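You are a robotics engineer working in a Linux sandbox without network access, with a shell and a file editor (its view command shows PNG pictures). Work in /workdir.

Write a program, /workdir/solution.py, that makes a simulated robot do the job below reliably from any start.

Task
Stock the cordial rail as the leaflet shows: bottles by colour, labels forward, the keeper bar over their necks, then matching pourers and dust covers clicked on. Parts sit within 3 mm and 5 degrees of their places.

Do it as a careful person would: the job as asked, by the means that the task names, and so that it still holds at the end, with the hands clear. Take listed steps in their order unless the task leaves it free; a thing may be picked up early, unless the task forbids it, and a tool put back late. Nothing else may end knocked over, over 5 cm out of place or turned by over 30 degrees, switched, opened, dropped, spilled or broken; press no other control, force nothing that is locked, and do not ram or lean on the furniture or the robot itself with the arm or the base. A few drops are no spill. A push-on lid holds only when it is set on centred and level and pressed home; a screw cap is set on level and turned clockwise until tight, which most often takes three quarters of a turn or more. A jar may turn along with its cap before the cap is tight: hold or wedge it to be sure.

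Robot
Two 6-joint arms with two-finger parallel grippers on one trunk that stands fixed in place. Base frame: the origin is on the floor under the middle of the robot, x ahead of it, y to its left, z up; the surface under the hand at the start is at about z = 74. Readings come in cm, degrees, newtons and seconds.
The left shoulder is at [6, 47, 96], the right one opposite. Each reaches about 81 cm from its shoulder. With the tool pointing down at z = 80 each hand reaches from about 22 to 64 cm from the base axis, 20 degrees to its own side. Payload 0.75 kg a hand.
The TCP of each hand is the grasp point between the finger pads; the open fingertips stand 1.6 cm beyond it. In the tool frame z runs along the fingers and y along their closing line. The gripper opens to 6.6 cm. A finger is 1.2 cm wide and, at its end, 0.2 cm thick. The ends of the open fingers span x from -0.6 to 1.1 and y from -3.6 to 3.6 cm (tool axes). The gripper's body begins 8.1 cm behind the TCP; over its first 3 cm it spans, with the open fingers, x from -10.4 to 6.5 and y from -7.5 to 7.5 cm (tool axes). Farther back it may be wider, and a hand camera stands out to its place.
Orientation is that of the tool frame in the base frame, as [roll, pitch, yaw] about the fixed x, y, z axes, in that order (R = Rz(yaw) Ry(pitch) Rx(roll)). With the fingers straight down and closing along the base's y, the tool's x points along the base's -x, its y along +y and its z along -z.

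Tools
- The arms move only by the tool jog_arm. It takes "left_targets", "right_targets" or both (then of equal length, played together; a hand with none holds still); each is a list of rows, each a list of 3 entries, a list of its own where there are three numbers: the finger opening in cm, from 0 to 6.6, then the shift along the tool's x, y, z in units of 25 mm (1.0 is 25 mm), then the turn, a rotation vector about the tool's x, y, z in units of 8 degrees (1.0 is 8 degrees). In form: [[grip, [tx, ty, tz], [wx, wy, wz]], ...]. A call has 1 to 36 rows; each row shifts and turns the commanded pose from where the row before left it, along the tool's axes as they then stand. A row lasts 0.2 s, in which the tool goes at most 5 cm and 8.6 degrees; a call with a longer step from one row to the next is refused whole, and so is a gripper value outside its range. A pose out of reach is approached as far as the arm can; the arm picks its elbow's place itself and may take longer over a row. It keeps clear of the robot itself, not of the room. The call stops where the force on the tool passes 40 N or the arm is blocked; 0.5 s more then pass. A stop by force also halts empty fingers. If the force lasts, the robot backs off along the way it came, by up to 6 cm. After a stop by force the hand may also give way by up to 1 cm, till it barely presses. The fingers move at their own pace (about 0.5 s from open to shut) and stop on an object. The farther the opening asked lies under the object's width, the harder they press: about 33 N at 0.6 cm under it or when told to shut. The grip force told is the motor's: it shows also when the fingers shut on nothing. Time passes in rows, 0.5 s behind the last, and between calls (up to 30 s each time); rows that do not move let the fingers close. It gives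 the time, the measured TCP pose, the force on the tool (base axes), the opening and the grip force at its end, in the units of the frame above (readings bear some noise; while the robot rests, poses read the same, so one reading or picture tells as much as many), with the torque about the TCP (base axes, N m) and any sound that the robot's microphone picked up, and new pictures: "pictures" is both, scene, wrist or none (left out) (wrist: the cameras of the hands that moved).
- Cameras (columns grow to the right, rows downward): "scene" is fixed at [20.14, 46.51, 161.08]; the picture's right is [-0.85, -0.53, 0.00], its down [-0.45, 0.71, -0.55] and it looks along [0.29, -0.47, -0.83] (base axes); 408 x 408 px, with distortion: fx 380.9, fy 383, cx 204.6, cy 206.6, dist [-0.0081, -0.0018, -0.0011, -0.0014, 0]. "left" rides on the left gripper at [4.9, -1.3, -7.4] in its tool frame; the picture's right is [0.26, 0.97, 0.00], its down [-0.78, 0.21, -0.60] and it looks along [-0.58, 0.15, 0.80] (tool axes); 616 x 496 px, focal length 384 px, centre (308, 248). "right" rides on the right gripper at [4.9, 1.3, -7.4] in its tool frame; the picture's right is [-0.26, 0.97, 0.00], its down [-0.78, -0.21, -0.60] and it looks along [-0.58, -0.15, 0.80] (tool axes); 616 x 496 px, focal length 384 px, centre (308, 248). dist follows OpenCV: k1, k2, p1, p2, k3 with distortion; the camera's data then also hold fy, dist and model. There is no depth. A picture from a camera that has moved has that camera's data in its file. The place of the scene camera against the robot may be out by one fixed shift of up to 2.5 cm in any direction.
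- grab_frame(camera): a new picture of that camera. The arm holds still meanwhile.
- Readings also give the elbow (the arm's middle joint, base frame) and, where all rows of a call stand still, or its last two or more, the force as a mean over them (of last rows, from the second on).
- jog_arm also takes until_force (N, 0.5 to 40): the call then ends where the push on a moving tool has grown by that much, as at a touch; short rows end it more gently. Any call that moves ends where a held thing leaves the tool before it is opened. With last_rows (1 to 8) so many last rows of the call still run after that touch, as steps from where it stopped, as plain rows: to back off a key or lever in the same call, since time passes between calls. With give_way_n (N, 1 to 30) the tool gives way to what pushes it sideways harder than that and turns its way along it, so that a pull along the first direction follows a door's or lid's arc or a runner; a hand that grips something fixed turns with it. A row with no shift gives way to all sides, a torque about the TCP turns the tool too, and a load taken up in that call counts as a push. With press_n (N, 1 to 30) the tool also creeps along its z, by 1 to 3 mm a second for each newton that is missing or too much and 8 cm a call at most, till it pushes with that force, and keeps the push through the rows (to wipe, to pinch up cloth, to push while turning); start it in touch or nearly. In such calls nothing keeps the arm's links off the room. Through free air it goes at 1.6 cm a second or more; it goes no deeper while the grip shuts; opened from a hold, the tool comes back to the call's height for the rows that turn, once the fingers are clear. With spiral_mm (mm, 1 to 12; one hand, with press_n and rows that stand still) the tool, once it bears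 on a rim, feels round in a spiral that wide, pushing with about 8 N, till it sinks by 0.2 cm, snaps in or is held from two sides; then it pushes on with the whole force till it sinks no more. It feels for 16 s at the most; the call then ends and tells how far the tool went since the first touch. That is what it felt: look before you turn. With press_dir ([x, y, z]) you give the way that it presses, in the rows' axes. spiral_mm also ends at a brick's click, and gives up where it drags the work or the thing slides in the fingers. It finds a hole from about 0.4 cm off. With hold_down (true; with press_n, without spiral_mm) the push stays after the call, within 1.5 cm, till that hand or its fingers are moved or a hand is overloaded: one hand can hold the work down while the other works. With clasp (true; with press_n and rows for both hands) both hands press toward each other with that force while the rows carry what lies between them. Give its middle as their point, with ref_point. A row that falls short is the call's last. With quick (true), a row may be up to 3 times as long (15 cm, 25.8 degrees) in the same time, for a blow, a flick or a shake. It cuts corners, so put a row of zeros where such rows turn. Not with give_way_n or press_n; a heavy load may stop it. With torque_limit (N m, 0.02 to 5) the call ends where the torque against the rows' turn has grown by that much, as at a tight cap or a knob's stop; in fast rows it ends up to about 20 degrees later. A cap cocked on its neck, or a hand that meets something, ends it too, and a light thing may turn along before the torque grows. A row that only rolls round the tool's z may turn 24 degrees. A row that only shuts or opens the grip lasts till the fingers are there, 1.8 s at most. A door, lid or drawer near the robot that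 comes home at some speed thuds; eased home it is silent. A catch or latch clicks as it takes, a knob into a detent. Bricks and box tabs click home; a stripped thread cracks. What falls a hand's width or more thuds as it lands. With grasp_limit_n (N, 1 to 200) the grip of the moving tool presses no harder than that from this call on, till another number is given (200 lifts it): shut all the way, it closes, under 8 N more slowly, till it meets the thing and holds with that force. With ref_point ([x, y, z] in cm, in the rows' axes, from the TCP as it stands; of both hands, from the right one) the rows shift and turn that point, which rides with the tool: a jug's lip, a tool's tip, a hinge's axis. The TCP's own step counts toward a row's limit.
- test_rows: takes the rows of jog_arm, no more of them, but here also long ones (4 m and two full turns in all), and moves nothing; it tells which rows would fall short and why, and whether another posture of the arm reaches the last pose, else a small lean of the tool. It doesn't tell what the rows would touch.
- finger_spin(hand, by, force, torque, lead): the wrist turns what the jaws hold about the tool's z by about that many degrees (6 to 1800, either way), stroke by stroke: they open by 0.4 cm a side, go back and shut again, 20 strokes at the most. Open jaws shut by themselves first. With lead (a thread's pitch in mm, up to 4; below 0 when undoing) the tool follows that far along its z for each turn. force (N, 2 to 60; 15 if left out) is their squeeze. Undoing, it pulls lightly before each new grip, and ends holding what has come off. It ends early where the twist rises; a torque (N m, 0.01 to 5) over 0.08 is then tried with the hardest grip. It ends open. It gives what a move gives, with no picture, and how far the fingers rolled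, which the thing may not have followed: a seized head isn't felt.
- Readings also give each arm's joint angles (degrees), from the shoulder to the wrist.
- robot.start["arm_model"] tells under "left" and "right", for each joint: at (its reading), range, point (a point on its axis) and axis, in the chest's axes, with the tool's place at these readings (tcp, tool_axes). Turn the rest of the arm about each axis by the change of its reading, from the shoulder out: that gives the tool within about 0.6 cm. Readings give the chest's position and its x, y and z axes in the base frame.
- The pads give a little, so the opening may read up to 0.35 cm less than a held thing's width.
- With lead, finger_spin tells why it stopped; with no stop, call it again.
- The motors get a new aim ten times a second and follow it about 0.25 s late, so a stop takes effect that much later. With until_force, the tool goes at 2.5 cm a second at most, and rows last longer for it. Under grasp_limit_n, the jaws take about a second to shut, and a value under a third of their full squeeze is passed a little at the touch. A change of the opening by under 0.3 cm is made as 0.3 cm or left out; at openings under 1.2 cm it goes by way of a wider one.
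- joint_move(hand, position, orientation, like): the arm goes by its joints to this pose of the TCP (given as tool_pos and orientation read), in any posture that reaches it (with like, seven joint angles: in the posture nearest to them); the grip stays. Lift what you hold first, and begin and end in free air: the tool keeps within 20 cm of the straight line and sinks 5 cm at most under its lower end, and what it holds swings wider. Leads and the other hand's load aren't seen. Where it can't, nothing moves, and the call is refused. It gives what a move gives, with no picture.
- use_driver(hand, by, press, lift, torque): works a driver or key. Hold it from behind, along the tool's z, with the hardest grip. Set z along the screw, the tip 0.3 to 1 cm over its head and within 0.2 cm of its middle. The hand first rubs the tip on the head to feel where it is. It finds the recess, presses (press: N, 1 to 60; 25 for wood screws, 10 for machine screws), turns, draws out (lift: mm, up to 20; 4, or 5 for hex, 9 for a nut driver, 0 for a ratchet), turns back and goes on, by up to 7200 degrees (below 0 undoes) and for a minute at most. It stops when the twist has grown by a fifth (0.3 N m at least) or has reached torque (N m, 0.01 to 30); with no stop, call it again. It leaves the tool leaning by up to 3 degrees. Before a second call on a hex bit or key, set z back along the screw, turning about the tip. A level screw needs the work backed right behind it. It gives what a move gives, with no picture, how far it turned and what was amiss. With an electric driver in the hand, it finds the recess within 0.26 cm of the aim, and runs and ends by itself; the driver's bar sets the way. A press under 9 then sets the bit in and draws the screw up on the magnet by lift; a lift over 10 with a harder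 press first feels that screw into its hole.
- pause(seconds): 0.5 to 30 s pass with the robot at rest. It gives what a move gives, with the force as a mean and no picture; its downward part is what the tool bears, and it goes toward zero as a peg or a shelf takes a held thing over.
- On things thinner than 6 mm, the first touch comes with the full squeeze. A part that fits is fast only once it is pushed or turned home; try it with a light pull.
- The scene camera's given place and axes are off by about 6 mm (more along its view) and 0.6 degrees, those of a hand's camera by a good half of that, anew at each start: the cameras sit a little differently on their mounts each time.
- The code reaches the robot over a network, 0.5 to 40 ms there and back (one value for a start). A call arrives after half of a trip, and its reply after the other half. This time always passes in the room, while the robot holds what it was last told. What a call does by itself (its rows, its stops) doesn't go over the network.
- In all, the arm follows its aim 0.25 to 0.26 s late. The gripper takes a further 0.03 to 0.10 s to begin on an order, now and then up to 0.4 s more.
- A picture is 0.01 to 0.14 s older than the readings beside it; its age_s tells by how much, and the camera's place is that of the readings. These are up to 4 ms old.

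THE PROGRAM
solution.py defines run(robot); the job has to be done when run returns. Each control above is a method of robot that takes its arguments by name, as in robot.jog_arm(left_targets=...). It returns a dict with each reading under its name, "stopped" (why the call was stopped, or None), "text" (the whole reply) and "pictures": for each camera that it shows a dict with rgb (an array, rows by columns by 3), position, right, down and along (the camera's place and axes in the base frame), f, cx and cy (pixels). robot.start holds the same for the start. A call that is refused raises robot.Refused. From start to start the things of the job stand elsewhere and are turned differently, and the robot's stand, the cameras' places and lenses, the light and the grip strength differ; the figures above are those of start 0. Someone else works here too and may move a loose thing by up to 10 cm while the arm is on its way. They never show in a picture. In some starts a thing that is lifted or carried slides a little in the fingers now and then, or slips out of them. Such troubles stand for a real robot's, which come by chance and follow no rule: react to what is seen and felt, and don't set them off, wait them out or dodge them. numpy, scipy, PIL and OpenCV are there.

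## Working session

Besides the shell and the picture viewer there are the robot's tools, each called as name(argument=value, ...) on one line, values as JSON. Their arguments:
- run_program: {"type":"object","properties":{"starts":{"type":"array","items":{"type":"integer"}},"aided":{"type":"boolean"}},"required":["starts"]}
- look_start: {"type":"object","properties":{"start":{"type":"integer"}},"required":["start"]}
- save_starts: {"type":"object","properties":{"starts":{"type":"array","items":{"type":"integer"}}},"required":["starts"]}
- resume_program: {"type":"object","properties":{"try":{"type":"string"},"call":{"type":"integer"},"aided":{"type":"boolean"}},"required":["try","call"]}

Start 0 reads:
time: 0.0
left_tool_pos: [38.67, 15.5, 96.23]
left_orientation: [179.1, -1.0, 179.8]
left_force: [0.7, 0.0, -0.7]
left_torque: [-0.02, -0.03, -0.05]
left_width: 6.61
left_finger_force: 0.0
left_joint angles: [43.9, 21.2, 0.0, 79.6, 0.1, 80.6, 43.7]
left_elbow: [17.79, 35.6, 121.79]
right_tool_pos: [32.04, -14.77, 101.11]
right_orientation: [-179.1, -0.9, -179.7]
right_force: [-0.7, 0.5, 0.3]
right_torque: [0.02, -0.04, 0.01]
right_width: 6.61
right_finger_force: 0.0
right_joint angles: [51.0, 11.9, 0.0, 83.9, 0.2, 85.4, 50.7]
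right_elbow: [13.6, -37.71, 124.1]
chest position: [-0.01, 0.0, 95.98]
chest axes: [[1.0, 0.0, 0.0], [0.0, 1.0, 0.0], [0.0, 0.0, 1.0]]
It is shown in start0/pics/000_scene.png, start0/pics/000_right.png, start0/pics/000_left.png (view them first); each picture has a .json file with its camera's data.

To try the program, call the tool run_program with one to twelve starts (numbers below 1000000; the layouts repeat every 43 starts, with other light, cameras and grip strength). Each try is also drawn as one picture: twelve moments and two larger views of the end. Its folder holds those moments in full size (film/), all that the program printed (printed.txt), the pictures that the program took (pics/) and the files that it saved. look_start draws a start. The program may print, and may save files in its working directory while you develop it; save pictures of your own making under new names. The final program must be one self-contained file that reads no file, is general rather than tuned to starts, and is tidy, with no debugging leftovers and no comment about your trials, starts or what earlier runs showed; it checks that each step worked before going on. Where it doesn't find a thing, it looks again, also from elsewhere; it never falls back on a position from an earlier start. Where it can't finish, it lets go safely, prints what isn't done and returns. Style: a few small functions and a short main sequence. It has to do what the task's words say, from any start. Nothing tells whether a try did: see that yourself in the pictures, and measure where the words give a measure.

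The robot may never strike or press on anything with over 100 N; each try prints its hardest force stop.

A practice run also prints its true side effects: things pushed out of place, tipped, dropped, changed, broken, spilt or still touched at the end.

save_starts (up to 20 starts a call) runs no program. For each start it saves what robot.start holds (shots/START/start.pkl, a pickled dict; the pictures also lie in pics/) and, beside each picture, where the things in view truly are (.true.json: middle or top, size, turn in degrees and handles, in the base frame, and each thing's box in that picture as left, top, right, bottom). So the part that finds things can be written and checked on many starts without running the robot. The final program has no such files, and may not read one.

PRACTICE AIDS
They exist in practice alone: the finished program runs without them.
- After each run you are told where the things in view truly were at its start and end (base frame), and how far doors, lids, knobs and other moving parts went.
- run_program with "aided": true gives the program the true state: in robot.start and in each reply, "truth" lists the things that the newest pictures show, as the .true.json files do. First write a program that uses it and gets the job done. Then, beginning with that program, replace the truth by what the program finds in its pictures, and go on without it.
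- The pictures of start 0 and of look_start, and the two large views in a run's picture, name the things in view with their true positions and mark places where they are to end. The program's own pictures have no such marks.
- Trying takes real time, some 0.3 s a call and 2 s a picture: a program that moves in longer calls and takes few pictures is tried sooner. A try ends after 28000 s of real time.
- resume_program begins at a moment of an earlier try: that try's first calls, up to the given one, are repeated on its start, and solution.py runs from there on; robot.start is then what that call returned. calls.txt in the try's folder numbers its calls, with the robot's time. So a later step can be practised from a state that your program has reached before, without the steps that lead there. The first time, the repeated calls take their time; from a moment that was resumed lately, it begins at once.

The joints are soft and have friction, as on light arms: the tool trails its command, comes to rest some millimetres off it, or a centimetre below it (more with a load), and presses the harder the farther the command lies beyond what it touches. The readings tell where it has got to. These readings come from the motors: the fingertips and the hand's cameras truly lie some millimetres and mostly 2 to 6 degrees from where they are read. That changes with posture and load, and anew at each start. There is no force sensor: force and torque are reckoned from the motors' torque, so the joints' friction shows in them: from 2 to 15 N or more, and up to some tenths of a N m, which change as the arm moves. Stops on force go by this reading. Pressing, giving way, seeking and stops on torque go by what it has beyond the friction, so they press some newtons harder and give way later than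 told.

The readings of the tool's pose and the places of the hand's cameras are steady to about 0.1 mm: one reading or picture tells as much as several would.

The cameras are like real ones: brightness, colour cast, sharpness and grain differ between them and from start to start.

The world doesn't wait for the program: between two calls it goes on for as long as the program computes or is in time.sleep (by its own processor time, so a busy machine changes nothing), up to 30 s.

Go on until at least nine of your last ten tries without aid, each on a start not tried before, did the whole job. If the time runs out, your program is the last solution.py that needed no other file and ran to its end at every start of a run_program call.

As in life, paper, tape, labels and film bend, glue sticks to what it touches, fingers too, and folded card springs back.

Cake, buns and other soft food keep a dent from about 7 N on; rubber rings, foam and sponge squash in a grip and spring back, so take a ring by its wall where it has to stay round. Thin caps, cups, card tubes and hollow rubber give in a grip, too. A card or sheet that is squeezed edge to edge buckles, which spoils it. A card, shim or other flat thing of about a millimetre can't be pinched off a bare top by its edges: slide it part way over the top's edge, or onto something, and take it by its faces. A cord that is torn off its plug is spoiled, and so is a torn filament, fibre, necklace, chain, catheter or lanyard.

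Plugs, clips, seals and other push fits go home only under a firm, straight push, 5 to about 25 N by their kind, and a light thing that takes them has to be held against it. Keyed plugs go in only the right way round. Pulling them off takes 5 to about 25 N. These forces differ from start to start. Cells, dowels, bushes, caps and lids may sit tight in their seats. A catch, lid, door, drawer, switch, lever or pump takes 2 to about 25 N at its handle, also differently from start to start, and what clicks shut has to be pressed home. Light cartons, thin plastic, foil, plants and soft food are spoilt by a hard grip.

```bash
cd /workdir; ls -laR . | head -50; cat start0/pics/*.json; nproc; free -g; python3 -c "import cv2, scipy, numpy; print(cv2.__version__, scipy.__version__, numpy.__version__)"; pip list 2>/dev/null
```

```text
.:
total 16
drwxr-xr-x  4 agent agent 4096 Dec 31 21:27 .
drwxr-xr-x 22 root  root  4096 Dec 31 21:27 ..
drwxr-xr-x  2 agent agent 4096 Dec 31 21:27 pics
drwxr-xr-x  3 agent agent 4096 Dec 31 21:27 start0

./pics:
total 8
drwxr-xr-x 2 agent agent 4096 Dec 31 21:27 .
drwxr-xr-x 4 agent agent 4096 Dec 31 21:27 ..

./start0:
total 12
drwxr-xr-x 3 agent agent 4096 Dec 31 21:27 .
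drwxr-xr-x 4 agent agent 4096 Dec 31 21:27 ..
drwxr-xr-x 2 agent agent 4096 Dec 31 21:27 pics

./start0/pics:
total 1068
drwxr-xr-x 2 agent agent   4096 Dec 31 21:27 .
drwxr-xr-x 3 agent agent   4096 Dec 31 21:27 ..
-rw-r--r-- 1 agent agent    192 Jan  1  1970 000_left.json
-rw-r--r-- 1 agent agent 395984 Jan  1  1970 000_left.png
-rw-r--r-- 1 agent agent    198 Jan  1  1970 000_right.json
-rw-r--r-- 1 agent agent 413956 Jan  1  1970 000_right.png
-rw-r--r-- 1 agent agent    278 Jan  1  1970 000_scene.json
-rw-r--r-- 1 agent agent 257126 Jan  1  1970 000_scene.png
{"position": [34.0, 14.12, 103.67], "right": [-0.2527, 0.9673, 0.019], "down": [0.7865, 0.194, 0.5863], "along": [0.5635, 0.163, -0.8099], "f": 384.0, "cx": 308.0, "cy": 248.0, "age_s": 0.038}{"position": [27.23, -13.4, 108.56], "right": [0.2512, 0.9678, -0.0187], "down": [0.7856, -0.1926, 0.5881], "along": [0.5654, -0.1624, -0.8086], "f": 384.0, "cx": 308.0, "cy": 248.0, "age_s": 0.031}{"position": [20.14, 46.51, 161.08], "right": [-0.8453, -0.5343, 0.0], "down": [-0.4461, 0.7057, -0.5505], "along": [0.2941, -0.4653, -0.8349], "f": 380.9, "cx": 204.6, "cy": 206.6, "fy": 383.0, "dist": [-0.0081, -0.0018, -0.0011, -0.0014, 0], "model": "radial", "age_s": 0.028}2
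               total        used        free      shared  buff/cache   available
Mem:               3           0           3           0           0           3
Swap:              0           0           0
4.12.0 1.16.1 2.3.5
```

View /workdir/start0/pics/000_scene.png

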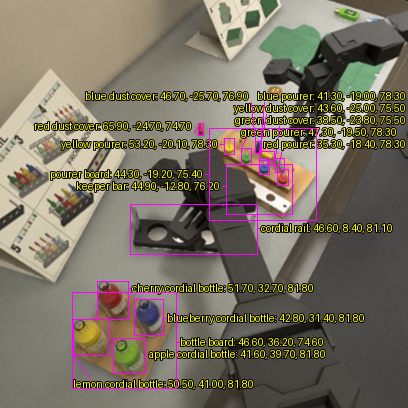

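View /workdir/start0/pics/000_right.png

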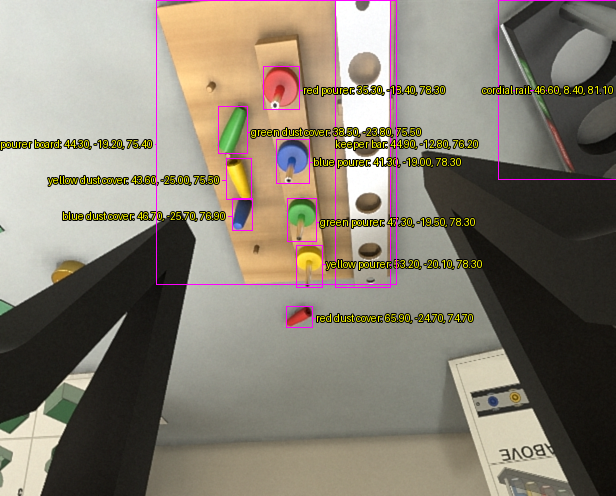

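View /workdir/start0/pics/000_left.png

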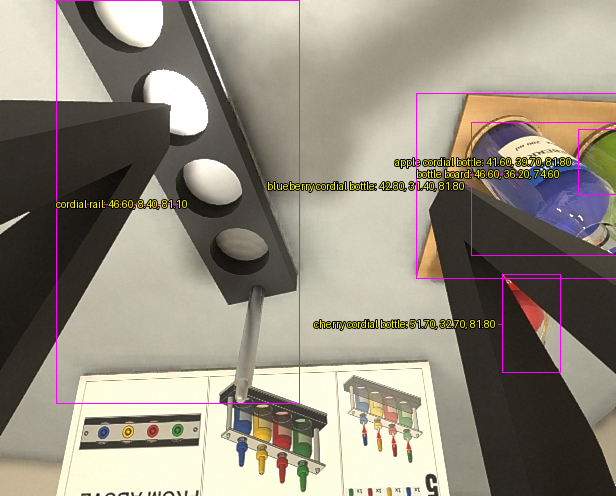

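save_starts(starts=[0,1,2,3,4,5,6,7,8,9,10,11,12,13,14,15,16,17,18,19])

```text
shots/0: start.pkl, pics/000_scene.true.json, pics/000_right.true.json, pics/000_left.true.json
shots/1: start.pkl, pics/000_scene.true.json, pics/000_right.true.json, pics/000_left.true.json
shots/2: start.pkl, pics/000_scene.true.json, pics/000_right.true.json, pics/000_left.true.json
shots/3: start.pkl, pics/000_scene.true.json, pics/000_right.true.json, pics/000_left.true.json
shots/4: start.pkl, pics/000_scene.true.json, pics/000_right.true.json, pics/000_left.true.json
shots/5: start.pkl, pics/000_scene.true.json, pics/000_right.true.json, pics/000_left.true.json
shots/6: start.pkl, pics/000_scene.true.json, pics/000_right.true.json, pics/000_left.true.json
shots/7: start.pkl, pics/000_scene.true.json, pics/000_right.true.json, pics/000_left.true.json
shots/8: start.pkl, pics/000_scene.true.json, pics/000_right.true.json, pics/000_left.true.json
shots/9: start.pkl, pics/000_scene.true.json, pics/000_right.true.json, pics/000_left.true.json
shots/10: start.pkl, pics/000_scene.true.json, pics/000_right.true.json, pics/000_left.true.json
shots/11: start.pkl, pics/000_scene.true.json, pics/000_right.true.json, pics/000_left.true.json
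shots/12: start.pkl, pics/000_scene.true.json, pics/000_right.true.json, pics/000_left.true.json
shots/13: start.pkl, pics/000_scene.true.json, pics/000_right.true.json, pics/000_left.true.json
shots/14: start.pkl, pics/000_scene.true.json, pics/000_right.true.json, pics/000_left.true.json
shots/15: start.pkl, pics/000_scene.true.json, pics/000_right.true.json, pics/000_left.true.json
shots/16: start.pkl, pics/000_scene.true.json, pics/000_right.true.json, pics/000_left.true.json
shots/17: start.pkl, pics/000_scene.true.json, pics/000_right.true.json, pics/000_left.true.json
shots/18: start.pkl, pics/000_scene.true.json, pics/000_right.true.json, pics/000_left.true.json
shots/19: start.pkl, pics/000_scene.true.json, pics/000_right.true.json, pics/000_left.true.json
```

look_start(start=1)

```text
time: 0.0
left_tool_pos: [37.21, 18.95, 99.77]
left_orientation: [179.2, -1.0, 179.8]
left_force: [-0.2, -0.7, -0.6]
left_torque: [0.02, 0.0, 0.0]
left_width: 6.59
left_finger_force: 0.1
left_joint angles: [41.9, 13.2, 0.0, 84.6, 0.0, 83.5, 41.7]
left_elbow: [15.38, 38.5, 123.81]
right_tool_pos: [32.86, -12.92, 102.23]
right_orientation: [-179.1, -0.7, -179.7]
right_force: [0.1, 0.2, 0.4]
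right_torque: [0.0, -0.02, 0.0]
right_width: 6.59
right_finger_force: 0.1
right_joint angles: [51.8, 15.6, 0.0, 76.4, 0.0, 89.1, 51.4]
right_elbow: [14.6, -36.09, 123.29]
chest position: [0.01, -0.02, 95.99]
chest axes: [[1.0, 0.0, 0.0], [0.0, 1.0, 0.0], [0.0, 0.0, 1.0]]
pictures: runs/002_start1/pics/000_scene.png, runs/002_start1/pics/000_right.png, runs/002_start1/pics/000_left.png
```

```bash
cd /workdir; ls shots/0 shots/0/pics; cat shots/0/pics/000_scene.true.json; echo; python3 -c "
import pickle
d=pickle.load(open('shots/0/start.pkl','rb'))
for k,v in d.items():
    if k=='pictures':
        for c,p in v.items(): print(c,{a:(b if a!='rgb' else b.shape) for a,b in p.items()})
    else: print(k,':',v)
"
```

```text
shots/0:
pics
start.pkl

shots/0/pics:
000_left.json
000_left.png
000_left.true.json
000_right.json
000_right.png
000_right.true.json
000_scene.json
000_scene.png
000_scene.true.json
{"time_s": 0.0, "things": [{"name": "cordial rail", "centre": [46.6, 8.4, 81.1], "size": [29.6, 7.2, 14.2], "yaw": 27.0, "tilt": 0, "foot_top_z": [74.0, 88.2], "box": [130, 204, 257, 254]}, {"name": "keeper bar", "centre": [44.9, -12.8, 76.2], "size": [29.4, 3.8, 0.5], "yaw": -5.0, "tilt": 0, "foot_top_z": [76.0, 76.5], "box": [226, 164, 292, 214]}, {"name": "apple cordial bottle", "centre": [41.6, 39.7, 81.8], "size": [4.8, 4.8, 14.0], "yaw": -82.0, "tilt": 0, "foot_top_z": [74.8, 88.8], "box": [113, 338, 145, 373]}, {"name": "cherry cordial bottle", "centre": [51.7, 32.7, 81.8], "size": [4.8, 4.8, 14.0], "yaw": -82.0, "tilt": 0, "foot_top_z": [74.8, 88.8], "box": [97, 281, 128, 319]}, {"name": "lemon cordial bottle", "centre": [50.5, 41.0, 81.8], "size": [4.8, 4.8, 14.0], "yaw": -82.0, "tilt": 0, "foot_top_z": [74.8, 88.8], "box": [73, 319, 108, 355]}, {"name": "blueberry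 cordial bottle", "centre": [42.8, 31.4, 81.8], "size": [4.8, 4.8, 14.0], "yaw": -82.0, "tilt": 0, "foot_top_z": [74.8, 88.8], "box": [134, 299, 163, 335]}, {"name": "green pourer", "centre": [47.3, -19.5, 78.3], "size": [2.8, 2.8, 6.3], "yaw": -95.0, "tilt": 0, "foot_top_z": [75.1, 81.4], "box": [241, 148, 251, 164]}, {"name": "green dust cover", "centre": [38.5, -23.8, 75.5], "size": [1.6, 1.6, 4.2], "yaw": 140.0, "tilt": 94, "foot_top_z": [74.6, 76.4], "box": [275, 158, 284, 172]}, {"name": "red pourer", "centre": [35.3, -18.4, 78.3], "size": [2.8, 2.8, 6.3], "yaw": -95.0, "tilt": 0, "foot_top_z": [75.1, 81.4], "box": [277, 169, 288, 185]}, {"name": "red dust cover", "centre": [65.9, -24.7, 74.7], "size": [1.6, 1.6, 4.2], "yaw": 26.0, "tilt": 93, "foot_top_z": [73.5, 75.8], "box": [198, 123, 203, 135]}, {"name": "yellow pourer", "centre": [53.2, -20.1, 78.3], "size": [2.8, 2.8, 6.3], "yaw": -95.0, "tilt": 0, "foot_top_z": [75.1, 81.4], "box": [224, 138, 234, 154]}, {"name": "yellow dust cover", "centre": [43.6, -25.0, 75.5], "size": [1.6, 1.6, 4.2], "yaw": -2.0, "tilt": 94, "foot_top_z": [74.6, 76.4], "box": [259, 151, 274, 160]}, {"name": "blue pourer", "centre": [41.3, -19.0, 78.3], "size": [2.8, 2.8, 6.3], "yaw": -95.0, "tilt": 0, "foot_top_z": [75.1, 81.4], "box": [259, 158, 269, 174]}, {"name": "blue dust cover", "centre": [46.7, -25.7, 76.9], "size": [1.6, 1.6, 4.2], "yaw": -95.0, "tilt": 0, "foot_top_z": [74.8, 78.9], "box": [255, 141, 261, 153]}, {"name": "pourer board", "centre": [44.3, -19.2, 75.4], "size": [18.0, 30.0, 2.8], "yaw": -95.0, "tilt": 0, "foot_top_z": [74.0, 76.8], "box": [209, 128, 316, 220]}, {"name": "bottle board", "centre": [46.6, 36.2, 74.6], "size": [16.0, 17.0, 1.3], "yaw": -82.0, "tilt": 0, "foot_top_z": [74.0, 75.3], "box": [72, 292, 176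, 388]}]}
stopped : None
text : time: 0.0
left_tool_pos: [38.67, 15.5, 96.23]
left_orientation: [179.1, -1.0, 179.8]
left_force: [0.7, 0.0, -0.7]
left_torque: [-0.02, -0.03, -0.05]
left_width: 6.61
left_finger_force: 0.0
left_joint angles: [43.9, 21.2, 0.0, 79.6, 0.1, 80.6, 43.7]
left_elbow: [17.79, 35.6, 121.79]
right_tool_pos: [32.04, -14.77, 101.11]
right_orientation: [-179.1, -0.9, -179.7]
right_force: [-0.7, 0.5, 0.3]
right_torque: [0.02, -0.04, 0.01]
right_width: 6.61
right_finger_force: 0.0
right_joint angles: [51.0, 11.9, 0.0, 83.9, 0.2, 85.4, 50.7]
right_elbow: [13.6, -37.71, 124.1]
chest position: [-0.01, 0.0, 95.98]
chest axes: [[1.0, 0.0, 0.0], [0.0, 1.0, 0.0], [0.0, 0.0, 1.0]]
time : 0.0
left_tool_pos : [38.67, 15.5, 96.23]
left_orientation : [179.1, -1.0, 179.8]
left_force : [0.7, 0.0, -0.7]
left_torque : [-0.02, -0.03, -0.05]
left_width : 6.61
left_finger_force : 0.0
left_joint angles : [43.9, 21.2, 0.0, 79.6, 0.1, 80.6, 43.7]
left_elbow : [17.79, 35.6, 121.79]
right_tool_pos : [32.04, -14.77, 101.11]
right_orientation : [-179.1, -0.9, -179.7]
right_force : [-0.7, 0.5, 0.3]
right_torque : [0.02, -0.04, 0.01]
right_width : 6.61
right_finger_force : 0.0
right_joint angles : [51.0, 11.9, 0.0, 83.9, 0.2, 85.4, 50.7]
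right_elbow : [13.6, -37.71, 124.1]
chest position : [-0.01, 0.0, 95.98]
chest axes : [[1.0, 0.0, 0.0], [0.0, 1.0, 0.0], [0.0, 0.0, 1.0]]
scene {'position': array([ 20.14,  46.51, 161.08]), 'right': array([-0.8453, -0.5343,  0.    ]), 'down': array([-0.4461,  0.7057, -0.5505]), 'along': array([ 0.2941, -0.4653, -0.8349]), 'f': 380.9, 'cx': 204.6, 'cy': 206.6, 'fy': 383.0, 'dist': array([-0.0081, -0.0018, -0.0011, -0.0014,  0.    ]), 'model': 'radial', 'age_s': 0.028, 'rgb': (408, 408, 3)}
right {'position': array([ 27.23, -13.4 , 108.56]), 'right': array([ 0.2512,  0.9678, -0.0187]), 'down': array([ 0.7856, -0.1926,  0.5881]), 'along': array([ 0.5654, -0.1624, -0.8086]), 'f': 384.0, 'cx': 308.0, 'cy': 248.0, 'age_s': 0.031, 'rgb': (496, 616, 3)}
left {'position': array([ 34.  ,  14.12, 103.67]), 'right': array([-0.2527,  0.9673,  0.019 ]), 'down': array([0.7865, 0.194 , 0.5863]), 'along': array([ 0.5635,  0.163 , -0.8099]), 'f': 384.0, 'cx': 308.0, 'cy': 248.0, 'age_s': 0.038, 'rgb': (496, 616, 3)}
arm_model : {'left': {'at': [43.92, 21.19, 0.0, 79.59, 0.07, 80.57, 43.68], 'range': [[-175.0, 175.0], [-104.0, 70.0], [0.0, 0.0], [2.0, 178.0], [-175.0, 175.0], [-105.0, 126.0], [-175.0, 175.0]], 'point': [[6.0, 47.0, -4.8], [6.0, 47.0, 0.0], [6.0, 47.0, 0.0], [17.81, 35.63, 25.82], [31.96, 22.0, 22.08], [39.04, 15.19, 20.21], [38.85, 15.35, 9.74]], 'axis': [[0.0, 0.0, -1.0], [0.6936, 0.7203, 0.0], [0.0, 0.0, 0.0], [0.6936, 0.7203, 0.0], [-0.7076, 0.6814, 0.1871], [0.6935, 0.7205, -0.0011], [0.0177, -0.0155, 0.9997]], 'slides': [False, False, False, False, False, False, False], 'tcp': [38.69, 15.5, 0.24], 'tool_axes': [[-0.9999, 0.003, 0.017], [0.0033, 0.9999, 0.0154], [-0.0169, 0.0155, -0.9997]]}, 'right': {'at': [51.02, 11.9, 0.0, 83.92, 0.15, 85.42, 50.66], 'range': [[-175.0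, 175.0], [-104.0, 70.0], [0.0, 0.0], [2.0, 178.0], [-175.0, 175.0], [-105.0, 126.0], [-175.0, 175.0]], 'point': [[6.0, -47.0, -4.81], [6.0, -47.0, 0.0], [6.0, -47.0, 0.0], [13.56, -37.66, 28.13], [26.07, -22.2, 26.1], [32.33, -14.46, 25.09], [32.17, -14.62, 14.61]], 'axis': [[0.0, 0.0, 1.0], [-0.7773, 0.6291, 0.0], [0.0, 0.0, 0.0], [-0.7773, 0.6291, 0.0], [0.6258, 0.7733, -0.1014], [-0.7772, 0.6293, 0.0026], [-0.0157, -0.0151, -0.9998]], 'slides': [False, False, False, False, False, False, False], 'tcp': [32.03, -14.77, 5.12], 'tool_axes': [[-0.9999, -0.0051, 0.0149], [-0.0053, 0.9999, -0.015], [-0.0149, -0.0151, -0.9998]]}}
```

View /workdir/runs/002_start1/pics/000_scene.png

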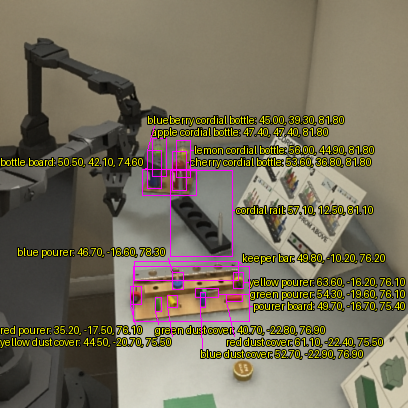

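save_starts(starts=[20,21,22,23,24,25,26,27,28,29,30,31,32,33,34,35,36,37,38,39])

```text
shots/20: start.pkl, pics/000_scene.true.json, pics/000_right.true.json, pics/000_left.true.json
shots/21: start.pkl, pics/000_scene.true.json, pics/000_right.true.json, pics/000_left.true.json
shots/22: start.pkl, pics/000_scene.true.json, pics/000_right.true.json, pics/000_left.true.json
shots/23: start.pkl, pics/000_scene.true.json, pics/000_right.true.json, pics/000_left.true.json
shots/24: start.pkl, pics/000_scene.true.json, pics/000_right.true.json, pics/000_left.true.json
shots/25: start.pkl, pics/000_scene.true.json, pics/000_right.true.json, pics/000_left.true.json
shots/26: start.pkl, pics/000_scene.true.json, pics/000_right.true.json, pics/000_left.true.json
shots/27: start.pkl, pics/000_scene.true.json, pics/000_right.true.json, pics/000_left.true.json
shots/28: start.pkl, pics/000_scene.true.json, pics/000_right.true.json, pics/000_left.true.json
shots/29: start.pkl, pics/000_scene.true.json, pics/000_right.true.json, pics/000_left.true.json
shots/30: start.pkl, pics/000_scene.true.json, pics/000_right.true.json, pics/000_left.true.json
shots/31: start.pkl, pics/000_scene.true.json, pics/000_right.true.json, pics/000_left.true.json
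shots/32: start.pkl, pics/000_scene.true.json, pics/000_right.true.json, pics/000_left.true.json
shots/33: start.pkl, pics/000_scene.true.json, pics/000_right.true.json, pics/000_left.true.json
shots/34: start.pkl, pics/000_scene.true.json, pics/000_right.true.json, pics/000_left.true.json
shots/35: start.pkl, pics/000_scene.true.json, pics/000_right.true.json, pics/000_left.true.json
shots/36: start.pkl, pics/000_scene.true.json, pics/000_right.true.json, pics/000_left.true.json
shots/37: start.pkl, pics/000_scene.true.json, pics/000_right.true.json, pics/000_left.true.json
shots/38: start.pkl, pics/000_scene.true.json, pics/000_right.true.json, pics/000_left.true.json
shots/39: start.pkl, pics/000_scene.true.json, pics/000_right.true.json, pics/000_left.true.json
```

save_starts(starts=[40,41,42,43,44,45])

```text
shots/40: start.pkl, pics/000_scene.true.json, pics/000_right.true.json, pics/000_left.true.json
shots/41: start.pkl, pics/000_scene.true.json, pics/000_right.true.json, pics/000_left.true.json
shots/42: start.pkl, pics/000_scene.true.json, pics/000_right.true.json, pics/000_left.true.json
shots/43: start.pkl, pics/000_scene.true.json, pics/000_right.true.json, pics/000_left.true.json
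shots/44: start.pkl, pics/000_scene.true.json, pics/000_right.true.json, pics/000_left.true.json
shots/45: start.pkl, pics/000_scene.true.json, pics/000_right.true.json, pics/000_left.true.json
```

```bash
cd /workdir; mkdir -p dev tmp; cat > dev/common.py <<'E'
import json,pickle,numpy as np,cv2
def truth(s):
    d={}
    for c in ['scene','left','right']:
        for t in json.load(open(f'/workdir/shots/{s}/pics/000_{c}.true.json'))['things']:
            d[t['name']]=t
    return d
def start(s): return pickle.load(open(f'/workdir/shots/{s}/start.pkl','rb'))
def sheet(ims,cols,path,labels=None):
    h=max(i.shape[0] for i in ims); w=max(i.shape[1] for i in ims)
    rows=(len(ims)+cols-1)//cols
    S=np.zeros((rows*h,cols*w,3),np.uint8)
    for k,i in enumerate(ims):
        i=np.ascontiguousarray(i)
        if labels: cv2.putText(i,str(labels[k]),(3,16),0,0.6,(255,0,255),2)
        S[k//cols*h:k//cols*h+i.shape[0],k%cols*w:k%cols*w+i.shape[1]]=i
    cv2.imwrite(path,S[:,:,::-1])
E
cd dev; python3 -c "
from common import *
for s in range(46):
    t=truth(s); st=start(s)
    print('---',s,len(t),'cam',st['pictures']['scene']['position'])
    for n in ['cordial rail','keeper bar','pourer board','bottle board']:
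        if n in t: print('  ',n,t[n]['centre'],t[n]['size'],t[n]['yaw'],t[n]['tilt'],end=';')
    print()
    print('    ',[(n[0]+n.split()[1][0],v['centre'],int(v['yaw']),v['tilt']) for n,v in t.items() if ('pourer' in n or 'cover' in n) and 'board' not in n and v['tilt']>3]) if s<12 else 0
for k in range(4):
    sheet([start(s)['pictures']['scene']['rgb'] for s in range(k*12,min(46,k*12+12))],4,f'../tmp/sc{k}.png',list(range(k*12,k*12+12)))
"
```

```text
--- 0 16 cam [ 20.14  46.51 161.08]
   cordial rail [46.6, 8.4, 81.1] [29.6, 7.2, 14.2] 27.0 0;   keeper bar [44.9, -12.8, 76.2] [29.4, 3.8, 0.5] -5.0 0;   pourer board [44.3, -19.2, 75.4] [18.0, 30.0, 2.8] -95.0 0;   bottle board [46.6, 36.2, 74.6] [16.0, 17.0, 1.3] -82.0 0;
     [('gd', [38.5, -23.8, 75.5], 140, 94), ('rd', [65.9, -24.7, 74.7], 26, 93), ('yd', [43.6, -25.0, 75.5], -2, 94)]
--- 1 16 cam [  36.1  -128.2   177.83]
   cordial rail [57.1, 12.5, 81.1] [29.6, 7.2, 14.2] 108.0 0;   keeper bar [49.8, -10.2, 76.2] [29.4, 3.8, 0.5] 0.0 0;   pourer board [49.7, -16.7, 75.4] [18.0, 30.0, 2.8] -90.0 0;   bottle board [50.5, 42.1, 74.6] [16.0, 17.0, 1.3] -106.0 0;
     [('gp', [54.3, -19.6, 76.1], 82, 93), ('rp', [35.2, -17.5, 76.1], 157, 93), ('rd', [61.1, -22.4, 75.5], 92, 93), ('yp', [63.6, -16.2, 76.1], 18, 93), ('yd', [44.5, -20.7, 75.5], 26, 93)]
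--- 2 16 cam [ 37.14  28.64 172.  ]
   cordial rail [51.9, 7.2, 81.1] [29.6, 7.2, 14.2] 39.0 0;   keeper bar [50.5, -15.5, 76.2] [29.4, 3.8, 0.5] 0.0 0;   pourer board [50.5, -22.0, 75.4] [18.0, 30.0, 2.8] -90.0 0;   bottle board [49.1, 32.8, 74.6] [16.0, 17.0, 1.3] -111.0 0;
     [('gd', [35.0, -24.4, 75.2], -152, 115), ('rd', [64.4, -29.5, 75.5], -21, 94), ('yp', [64.4, -21.6, 76.1], 19, 93), ('bd', [57.0, -26.7, 75.5], 77, 93)]
--- 3 16 cam [ 31.84  -1.92 173.62]
   cordial rail [51.9, 4.8, 81.1] [29.6, 7.2, 14.2] 92.0 0;   keeper bar [43.6, -15.5, 76.2] [29.4, 3.8, 0.5] -1.0 0;   pourer board [43.5, -22.0, 75.4] [18.0, 30.0, 2.8] -91.0 0;   bottle board [46.9, 32.0, 74.6] [16.0, 17.0, 1.3] -96.0 0;
     [('rp', [30.1, -24.0, 76.1], -126, 93), ('rd', [56.9, -27.6, 75.5], 51, 93), ('bd', [49.4, -26.7, 75.5], 171, 93)]
--- 4 16 cam [ 36.69 -34.1  160.48]
   cordial rail [49.4, 12.8, 81.1] [29.6, 7.2, 14.2] -117.0 0;   keeper bar [45.7, -8.4, 76.2] [29.4, 3.8, 0.5] -1.0 0;   pourer board [45.6, -14.9, 75.4] [18.0, 30.0, 2.8] -91.0 0;   bottle board [44.9, 40.9, 74.6] [16.0, 17.0, 1.3] -79.0 0;
     [('gd', [35.8, -19.4, 75.5], -29, 93), ('rp', [32.4, -11.7, 76.1], 111, 93), ('rd', [61.8, -20.0, 75.1], 43, 78), ('yp', [59.3, -15.8, 76.1], 149, 93), ('yd', [40.8, -18.0, 75.5], 102, 93)]
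--- 5 15 cam [ 16.7  -43.25 152.94]
   cordial rail [54.1, 7.4, 81.1] [29.6, 7.2, 14.2] 80.0 0;   keeper bar [45.7, -14.2, 76.2] [29.4, 3.8, 0.5] -7.0 0;   pourer board [44.9, -20.7, 75.4] [18.0, 30.0, 2.8] -97.0 0;
     [('gd', [34.0, -23.8, 75.5], 154, 94), ('rp', [29.5, -17.6, 75.3], 119, 93), ('rd', [55.3, -29.4, 75.5], -45, 94)]
--- 6 16 cam [ 41.87 -47.48 153.91]
   cordial rail [51.8, 17.6, 81.1] [29.6, 7.2, 14.2] 171.0 0;   keeper bar [47.3, -10.5, 76.2] [29.4, 3.8, 0.5] 8.0 0;   pourer board [48.1, -17.0, 75.4] [18.0, 30.0, 2.8] -82.0 0;   bottle board [50.8, 34.1, 74.6] [16.0, 17.0, 1.3] -94.0 0;
     [('gd', [41.5, -21.6, 75.5], 43, 93), ('yp', [68.2, -20.7, 75.3], -178, 93), ('yd', [48.1, -22.9, 75.5], 136, 93), ('bd', [52.7, -20.7, 75.5], 3, 93)]
--- 7 16 cam [ 26.73  19.32 173.79]
   cordial rail [45.9, 6.5, 81.1] [29.6, 7.2, 14.2] -166.0 0;   keeper bar [47.7, -7.8, 76.2] [29.4, 3.8, 0.5] -6.0 0;   pourer board [47.0, -14.3, 75.4] [18.0, 30.0, 2.8] -96.0 0;   bottle board [44.1, 40.6, 74.6] [16.0, 17.0, 1.3] -85.0 0;
     [('gd', [39.2, -19.8, 75.5], 123, 93), ('rp', [34.9, -10.8, 76.1], 67, 93), ('yp', [63.2, -18.9, 75.3], -38, 93), ('yd', [45.8, -18.8, 75.5], 149, 93), ('bd', [51.3, -21.0, 75.5], 174, 93)]
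--- 8 15 cam [ -17.52 -105.89  188.99]
   cordial rail [49.7, 11.5, 81.1] [29.6, 7.2, 14.2] -47.0 0;   keeper bar [47.4, -12.9, 76.2] [29.4, 3.8, 0.5] -6.0 0;   pourer board [46.7, -19.4, 75.4] [18.0, 30.0, 2.8] -96.0 0;
     [('rp', [32.3, -21.8, 76.1], 48, 93), ('rd', [57.9, -29.7, 75.4], -149, 70), ('yp', [61.5, -24.7, 76.1], 102, 93), ('bp', [45.0, -22.3, 76.1], 106, 93)]
--- 9 15 cam [ 37.86 -57.6  149.12]
   cordial rail [48.0, 4.2, 81.1] [29.6, 7.2, 14.2] 34.0 0;   keeper bar [44.2, -15.7, 76.2] [29.4, 3.8, 0.5] 6.0 0;   pourer board [44.9, -22.2, 75.4] [18.0, 30.0, 2.8] -84.0 0;
     [('gd', [29.5, -25.6, 75.2], -158, 115), ('yd', [43.0, -27.3, 75.5], 111, 93)]
--- 10 16 cam [ 19.6  -39.05 154.13]
   cordial rail [51.2, 8.8, 81.1] [29.6, 7.2, 14.2] 116.0 0;   keeper bar [50.4, -13.8, 76.2] [29.4, 3.8, 0.5] 2.0 0;   pourer board [50.7, -20.3, 75.4] [18.0, 30.0, 2.8] -88.0 0;   bottle board [50.7, 37.7, 74.6] [16.0, 17.0, 1.3] -77.0 0;
     [('gd', [39.8, -26.3, 75.5], 100, 93), ('rp', [33.8, -14.4, 75.9], -117, 63), ('rd', [57.6, -24.9, 75.5], 156, 93), ('yp', [63.3, -17.7, 76.1], 89, 93), ('yd', [44.2, -25.4, 75.5], 81, 93), ('bd', [53.3, -24.3, 75.5], 133, 93)]
--- 11 16 cam [ 35.84  25.59 174.22]
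   cordial rail [46.2, 6.5, 81.1] [29.6, 7.2, 14.2] 35.0 0;   keeper bar [45.1, -14.6, 76.2] [29.4, 3.8, 0.5] 2.0 0;   pourer board [45.4, -21.1, 75.4] [18.0, 30.0, 2.8] -88.0 0;   bottle board [44.6, 35.1, 74.6] [16.0, 17.0, 1.3] -101.0 0;
     [('rd', [59.2, -31.7, 74.7], -80, 93), ('yp', [58.1, -23.6, 76.1], 105, 93)]
--- 12 16 cam [ -57.72 -119.08  229.63]
   cordial rail [51.7, 9.5, 81.1] [29.6, 7.2, 14.2] -108.0 0;   keeper bar [47.8, -14.6, 76.2] [29.4, 3.8, 0.5] 1.0 0;   pourer board [48.0, -21.1, 75.4] [18.0, 30.0, 2.8] -89.0 0;   bottle board [43.4, 37.4, 74.6] [16.0, 17.0, 1.3] -83.0 0;
--- 13 16 cam [ 21.77 -45.76 156.81]
   cordial rail [51.9, 12.2, 81.1] [29.6, 7.2, 14.2] 96.0 0;   keeper bar [46.6, -14.3, 76.2] [29.4, 3.8, 0.5] -3.0 0;   pourer board [46.3, -20.8, 75.4] [18.0, 30.0, 2.8] -93.0 0;   bottle board [45.1, 38.2, 74.6] [16.0, 17.0, 1.3] -80.0 0;
--- 14 16 cam [ 25.27 -41.84 156.87]
   cordial rail [46.3, 8.9, 81.1] [29.6, 7.2, 14.2] -113.0 0;   keeper bar [46.1, -12.4, 76.2] [29.4, 3.8, 0.5] -3.0 0;   pourer board [45.8, -18.9, 75.4] [18.0, 30.0, 2.8] -93.0 0;   bottle board [43.8, 35.8, 74.6] [16.0, 17.0, 1.3] -97.0 0;
--- 15 16 cam [  20.55 -120.61  186.46]
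   cordial rail [49.0, 12.8, 81.1] [29.6, 7.2, 14.2] -57.0 0;   keeper bar [44.9, -10.5, 76.2] [29.4, 3.8, 0.5] -2.0 0;   pourer board [44.7, -17.0, 75.4] [18.0, 30.0, 2.8] -92.0 0;   bottle board [45.1, 40.8, 74.6] [16.0, 17.0, 1.3] -97.0 0;
--- 16 15 cam [ 11.73 -42.4  156.29]
   cordial rail [46.3, 11.5, 81.1] [29.6, 7.2, 14.2] 144.0 0;   keeper bar [46.4, -15.1, 76.2] [29.4, 3.8, 0.5] 3.0 0;   pourer board [46.8, -21.6, 75.4] [18.0, 30.0, 2.8] -87.0 0;
--- 17 16 cam [ 19.56 -43.26 161.25]
   cordial rail [46.4, 1.3, 81.1] [29.6, 7.2, 14.2] 150.0 0;   keeper bar [43.5, -15.5, 76.2] [29.4, 3.8, 0.5] -4.0 0;   pourer board [43.0, -21.9, 75.4] [18.0, 30.0, 2.8] -94.0 0;   bottle board [46.2, 34.0, 74.6] [16.0, 17.0, 1.3] -69.0 0;
--- 18 16 cam [ 44.5  -54.53 151.18]
   cordial rail [52.1, 8.6, 81.1] [29.6, 7.2, 14.2] 24.0 0;   keeper bar [50.1, -15.4, 76.2] [29.4, 3.8, 0.5] 1.0 0;   pourer board [50.2, -21.9, 75.4] [18.0, 30.0, 2.8] -89.0 0;   bottle board [50.0, 34.9, 74.6] [16.0, 17.0, 1.3] -106.0 0;
--- 19 16 cam [  8.13 -53.92 183.43]
   cordial rail [56.8, 5.2, 81.1] [29.6, 7.2, 14.2] -90.0 0;   keeper bar [51.8, -15.6, 76.2] [29.4, 3.8, 0.5] 5.0 0;   pourer board [52.4, -22.1, 75.4] [18.0, 30.0, 2.8] -85.0 0;   bottle board [52.1, 35.8, 74.6] [16.0, 17.0, 1.3] -85.0 0;
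--- 20 16 cam [ 22.67 -31.15 158.24]
   cordial rail [52.9, 12.3, 81.1] [29.6, 7.2, 14.2] -71.0 0;   keeper bar [47.2, -8.4, 76.2] [29.4, 3.8, 0.5] -6.0 0;   pourer board [46.6, -14.9, 75.4] [18.0, 30.0, 2.8] -96.0 0;   bottle board [46.7, 38.8, 74.6] [16.0, 17.0, 1.3] -100.0 0;
--- 21 15 cam [ 18.2  -81.77 165.83]
   cordial rail [52.1, 14.2, 81.1] [29.6, 7.2, 14.2] 138.0 0;   keeper bar [50.5, -15.5, 76.2] [29.4, 3.8, 0.5] 0.0 0;   bottle board [51.2, 38.9, 74.6] [16.0, 17.0, 1.3] -85.0 0;
--- 22 16 cam [ -62.68 -111.55  231.97]
   cordial rail [48.9, 12.6, 81.1] [29.6, 7.2, 14.2] -88.0 0;   keeper bar [43.0, -12.4, 76.2] [29.4, 3.8, 0.5] -3.0 0;   pourer board [42.6, -18.9, 75.4] [18.0, 30.0, 2.8] -93.0 0;   bottle board [42.5, 38.8, 74.6] [16.0, 17.0, 1.3] -81.0 0;
--- 23 15 cam [  11.02 -100.69  199.76]
   cordial rail [57.8, 5.5, 81.1] [29.6, 7.2, 14.2] 105.0 0;   keeper bar [55.1, -14.7, 76.2] [29.4, 3.8, 0.5] -1.0 0;   pourer board [54.9, -21.2, 75.4] [18.0, 30.0, 2.8] -91.0 0;
--- 24 16 cam [ -67.49 -127.93  212.26]
   cordial rail [47.2, 16.6, 81.1] [29.6, 7.2, 14.2] -178.0 0;   keeper bar [44.1, -6.8, 76.2] [29.4, 3.8, 0.5] -6.0 0;   pourer board [43.4, -13.2, 75.4] [18.0, 30.0, 2.8] -96.0 0;   bottle board [44.2, 32.0, 74.6] [16.0, 17.0, 1.3] -86.0 0;
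--- 25 15 cam [ 27.96 -44.49 153.92]
   cordial rail [41.9, 9.0, 81.1] [29.6, 7.2, 14.2] -37.0 0;   keeper bar [41.0, -9.7, 76.2] [29.4, 3.8, 0.5] -1.0 0;   pourer board [40.9, -16.2, 75.4] [18.0, 30.0, 2.8] -91.0 0;
--- 26 16 cam [-16.26 -29.17 136.17]
   cordial rail [41.5, 16.5, 81.1] [29.6, 7.2, 14.2] -44.0 0;   keeper bar [40.5, -5.5, 76.2] [29.4, 3.8, 0.5] 0.0 0;   pourer board [40.5, -12.0, 75.4] [18.0, 30.0, 2.8] -90.0 0;   bottle board [41.8, 47.2, 74.6] [16.0, 17.0, 1.3] -87.0 0;
--- 27 16 cam [ 22.52 -67.76 136.35]
   cordial rail [50.0, 4.6, 81.1] [29.6, 7.2, 14.2] 91.0 0;   keeper bar [45.5, -15.5, 76.2] [29.4, 3.8, 0.5] 0.0 0;   pourer board [45.5, -22.0, 75.4] [18.0, 30.0, 2.8] -90.0 0;   bottle board [42.2, 37.4, 74.6] [16.0, 17.0, 1.3] -95.0 0;
--- 28 15 cam [ -56.82 -116.24  223.06]
   cordial rail [47.3, 5.7, 81.1] [29.6, 7.2, 14.2] 64.0 0;   keeper bar [47.3, -15.1, 76.2] [29.4, 3.8, 0.5] 1.0 0;   pourer board [47.4, -21.6, 75.4] [18.0, 30.0, 2.8] -89.0 0;   bottle board [44.0, 34.6, 74.6] [16.0, 17.0, 1.3] -77.0 0;
--- 29 16 cam [ 30.53 -62.3  140.27]
   cordial rail [47.7, 10.7, 81.1] [29.6, 7.2, 14.2] 112.0 0;   keeper bar [43.8, -12.8, 76.2] [29.4, 3.8, 0.5] -9.0 0;   pourer board [42.7, -19.3, 75.4] [18.0, 30.0, 2.8] -99.0 0;   bottle board [43.1, 39.5, 74.6] [16.0, 17.0, 1.3] -73.0 0;
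--- 30 16 cam [ 46.6  -94.9  168.26]
   cordial rail [49.5, 6.4, 81.1] [29.6, 7.2, 14.2] -90.0 0;   keeper bar [46.3, -15.0, 76.2] [29.4, 3.8, 0.5] -4.0 0;   pourer board [45.9, -21.5, 75.4] [18.0, 30.0, 2.8] -94.0 0;   bottle board [46.1, 37.0, 74.6] [16.0, 17.0, 1.3] -83.0 0;
--- 31 16 cam [ 45.   -48.26 157.59]
   cordial rail [47.4, 2.9, 81.1] [29.6, 7.2, 14.2] -24.0 0;   keeper bar [44.4, -14.8, 76.2] [29.4, 3.8, 0.5] -2.0 0;   pourer board [44.2, -21.3, 75.4] [18.0, 30.0, 2.8] -92.0 0;   bottle board [44.6, 36.3, 74.6] [16.0, 17.0, 1.3] -114.0 0;
--- 32 15 cam [ 35.44  30.64 176.53]
   cordial rail [48.9, 7.4, 81.1] [29.6, 7.2, 14.2] 55.0 0;   keeper bar [44.1, -14.9, 76.2] [29.4, 3.8, 0.5] 2.0 0;   pourer board [44.3, -21.4, 75.4] [18.0, 30.0, 2.8] -88.0 0;
--- 33 16 cam [-19.07 -42.92 124.34]
   cordial rail [41.0, 4.6, 81.1] [29.6, 7.2, 14.2] 77.0 0;   keeper bar [40.5, -15.5, 76.2] [29.4, 3.8, 0.5] 0.0 0;   pourer board [40.5, -22.0, 75.4] [18.0, 30.0, 2.8] -90.0 0;   bottle board [41.3, 34.8, 74.6] [16.0, 17.0, 1.3] -77.0 0;
--- 34 16 cam [  6.22 -79.38 162.58]
   cordial rail [52.8, 3.4, 81.1] [29.6, 7.2, 14.2] -55.0 0;   keeper bar [50.5, -15.5, 76.2] [29.4, 3.8, 0.5] 0.0 0;   pourer board [50.5, -22.0, 75.4] [18.0, 30.0, 2.8] -90.0 0;
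--- 35 16 cam [ -45.52 -131.98  187.7 ]
   cordial rail [51.9, 9.1, 81.1] [29.6, 7.2, 14.2] 29.0 0;   keeper bar [52.4, -15.0, 76.2] [29.4, 3.8, 0.5] -4.0 0;   bottle board [48.7, 35.1, 74.6] [16.0, 17.0, 1.3] -62.0 0;
--- 36 16 cam [ -57.91 -135.15  202.6 ]
   cordial rail [54.4, 9.5, 81.1] [29.6, 7.2, 14.2] -72.0 0;   keeper bar [51.6, -15.6, 76.2] [29.4, 3.8, 0.5] -5.0 0;   pourer board [51.0, -22.1, 75.4] [18.0, 30.0, 2.8] -95.0 0;   bottle board [51.6, 35.4, 74.6] [16.0, 17.0, 1.3] -81.0 0;
--- 37 16 cam [ -9.57 -14.95 144.86]
   cordial rail [49.0, 22.4, 81.1] [29.6, 7.2, 14.2] 41.0 0;   keeper bar [46.4, -4.5, 76.2] [29.4, 3.8, 0.5] -2.0 0;   pourer board [46.1, -11.0, 75.4] [18.0, 30.0, 2.8] -92.0 0;   bottle board [43.8, 46.5, 74.6] [16.0, 17.0, 1.3] -90.0 0;
--- 38 16 cam [ -24.93 -151.31  196.97]
   cordial rail [46.9, 14.9, 81.1] [29.6, 7.2, 14.2] 29.0 0;   keeper bar [47.2, -8.0, 76.2] [29.4, 3.8, 0.5] -8.0 0;   pourer board [46.2, -14.5, 75.4] [18.0, 30.0, 2.8] -98.0 0;   bottle board [43.6, 38.2, 74.6] [16.0, 17.0, 1.3] -101.0 0;
--- 39 16 cam [ 34.36 -80.91 167.16]
   cordial rail [52.5, 9.8, 81.1] [29.6, 7.2, 14.2] 163.0 0;   keeper bar [50.3, -9.5, 76.2] [29.4, 3.8, 0.5] 1.0 0;   pourer board [50.4, -16.0, 75.4] [18.0, 30.0, 2.8] -89.0 0;   bottle board [47.6, 39.3, 74.6] [16.0, 17.0, 1.3] -82.0 0;
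--- 40 16 cam [ -6.69 -81.94 214.58]
   cordial rail [47.7, 10.7, 81.1] [29.6, 7.2, 14.2] 34.0 0;   keeper bar [44.4, -13.4, 76.2] [29.4, 3.8, 0.5] 11.0 0;   pourer board [45.7, -19.8, 75.4] [18.0, 30.0, 2.8] -79.0 0;
--- 41 15 cam [ 39.08 -68.45 132.35]
   cordial rail [51.8, 4.9, 81.1] [29.6, 7.2, 14.2] -113.0 0;   keeper bar [50.5, -15.5, 76.2] [29.4, 3.8, 0.5] 0.0 0;   pourer board [50.5, -22.0, 75.4] [18.0, 30.0, 2.8] -90.0 0;
--- 42 16 cam [  8.25  30.87 206.68]
   cordial rail [46.3, -5.7, 81.1] [29.6, 7.2, 14.2] -5.0 0;   keeper bar [45.0, -15.2, 76.2] [29.4, 3.8, 0.5] 2.0 0;   pourer board [45.2, -21.7, 75.4] [18.0, 30.0, 2.8] -88.0 0;   bottle board [45.6, 35.2, 74.6] [16.0, 17.0, 1.3] -107.0 0;
--- 43 16 cam [ 43.8  -50.97 154.73]
   cordial rail [46.6, 8.4, 81.1] [29.6, 7.2, 14.2] 27.0 0;   keeper bar [44.9, -12.8, 76.2] [29.4, 3.8, 0.5] -5.0 0;   pourer board [44.3, -19.2, 75.4] [18.0, 30.0, 2.8] -95.0 0;   bottle board [46.6, 36.2, 74.6] [16.0, 17.0, 1.3] -82.0 0;
--- 44 15 cam [ 31.34 -62.24 190.14]
   cordial rail [57.1, 12.5, 81.1] [29.6, 7.2, 14.2] 108.0 0;   keeper bar [49.8, -10.2, 76.2] [29.4, 3.8, 0.5] 0.0 0;   pourer board [49.7, -16.7, 75.4] [18.0, 30.0, 2.8] -90.0 0;
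--- 45 16 cam [ -5.94 -24.85 141.97]
   cordial rail [51.9, 7.2, 81.1] [29.6, 7.2, 14.2] 39.0 0;   keeper bar [50.5, -15.5, 76.2] [29.4, 3.8, 0.5] 0.0 0;   pourer board [50.5, -22.0, 75.4] [18.0, 30.0, 2.8] -90.0 0;   bottle board [49.1, 32.8, 74.6] [16.0, 17.0, 1.3] -111.0 0;
```

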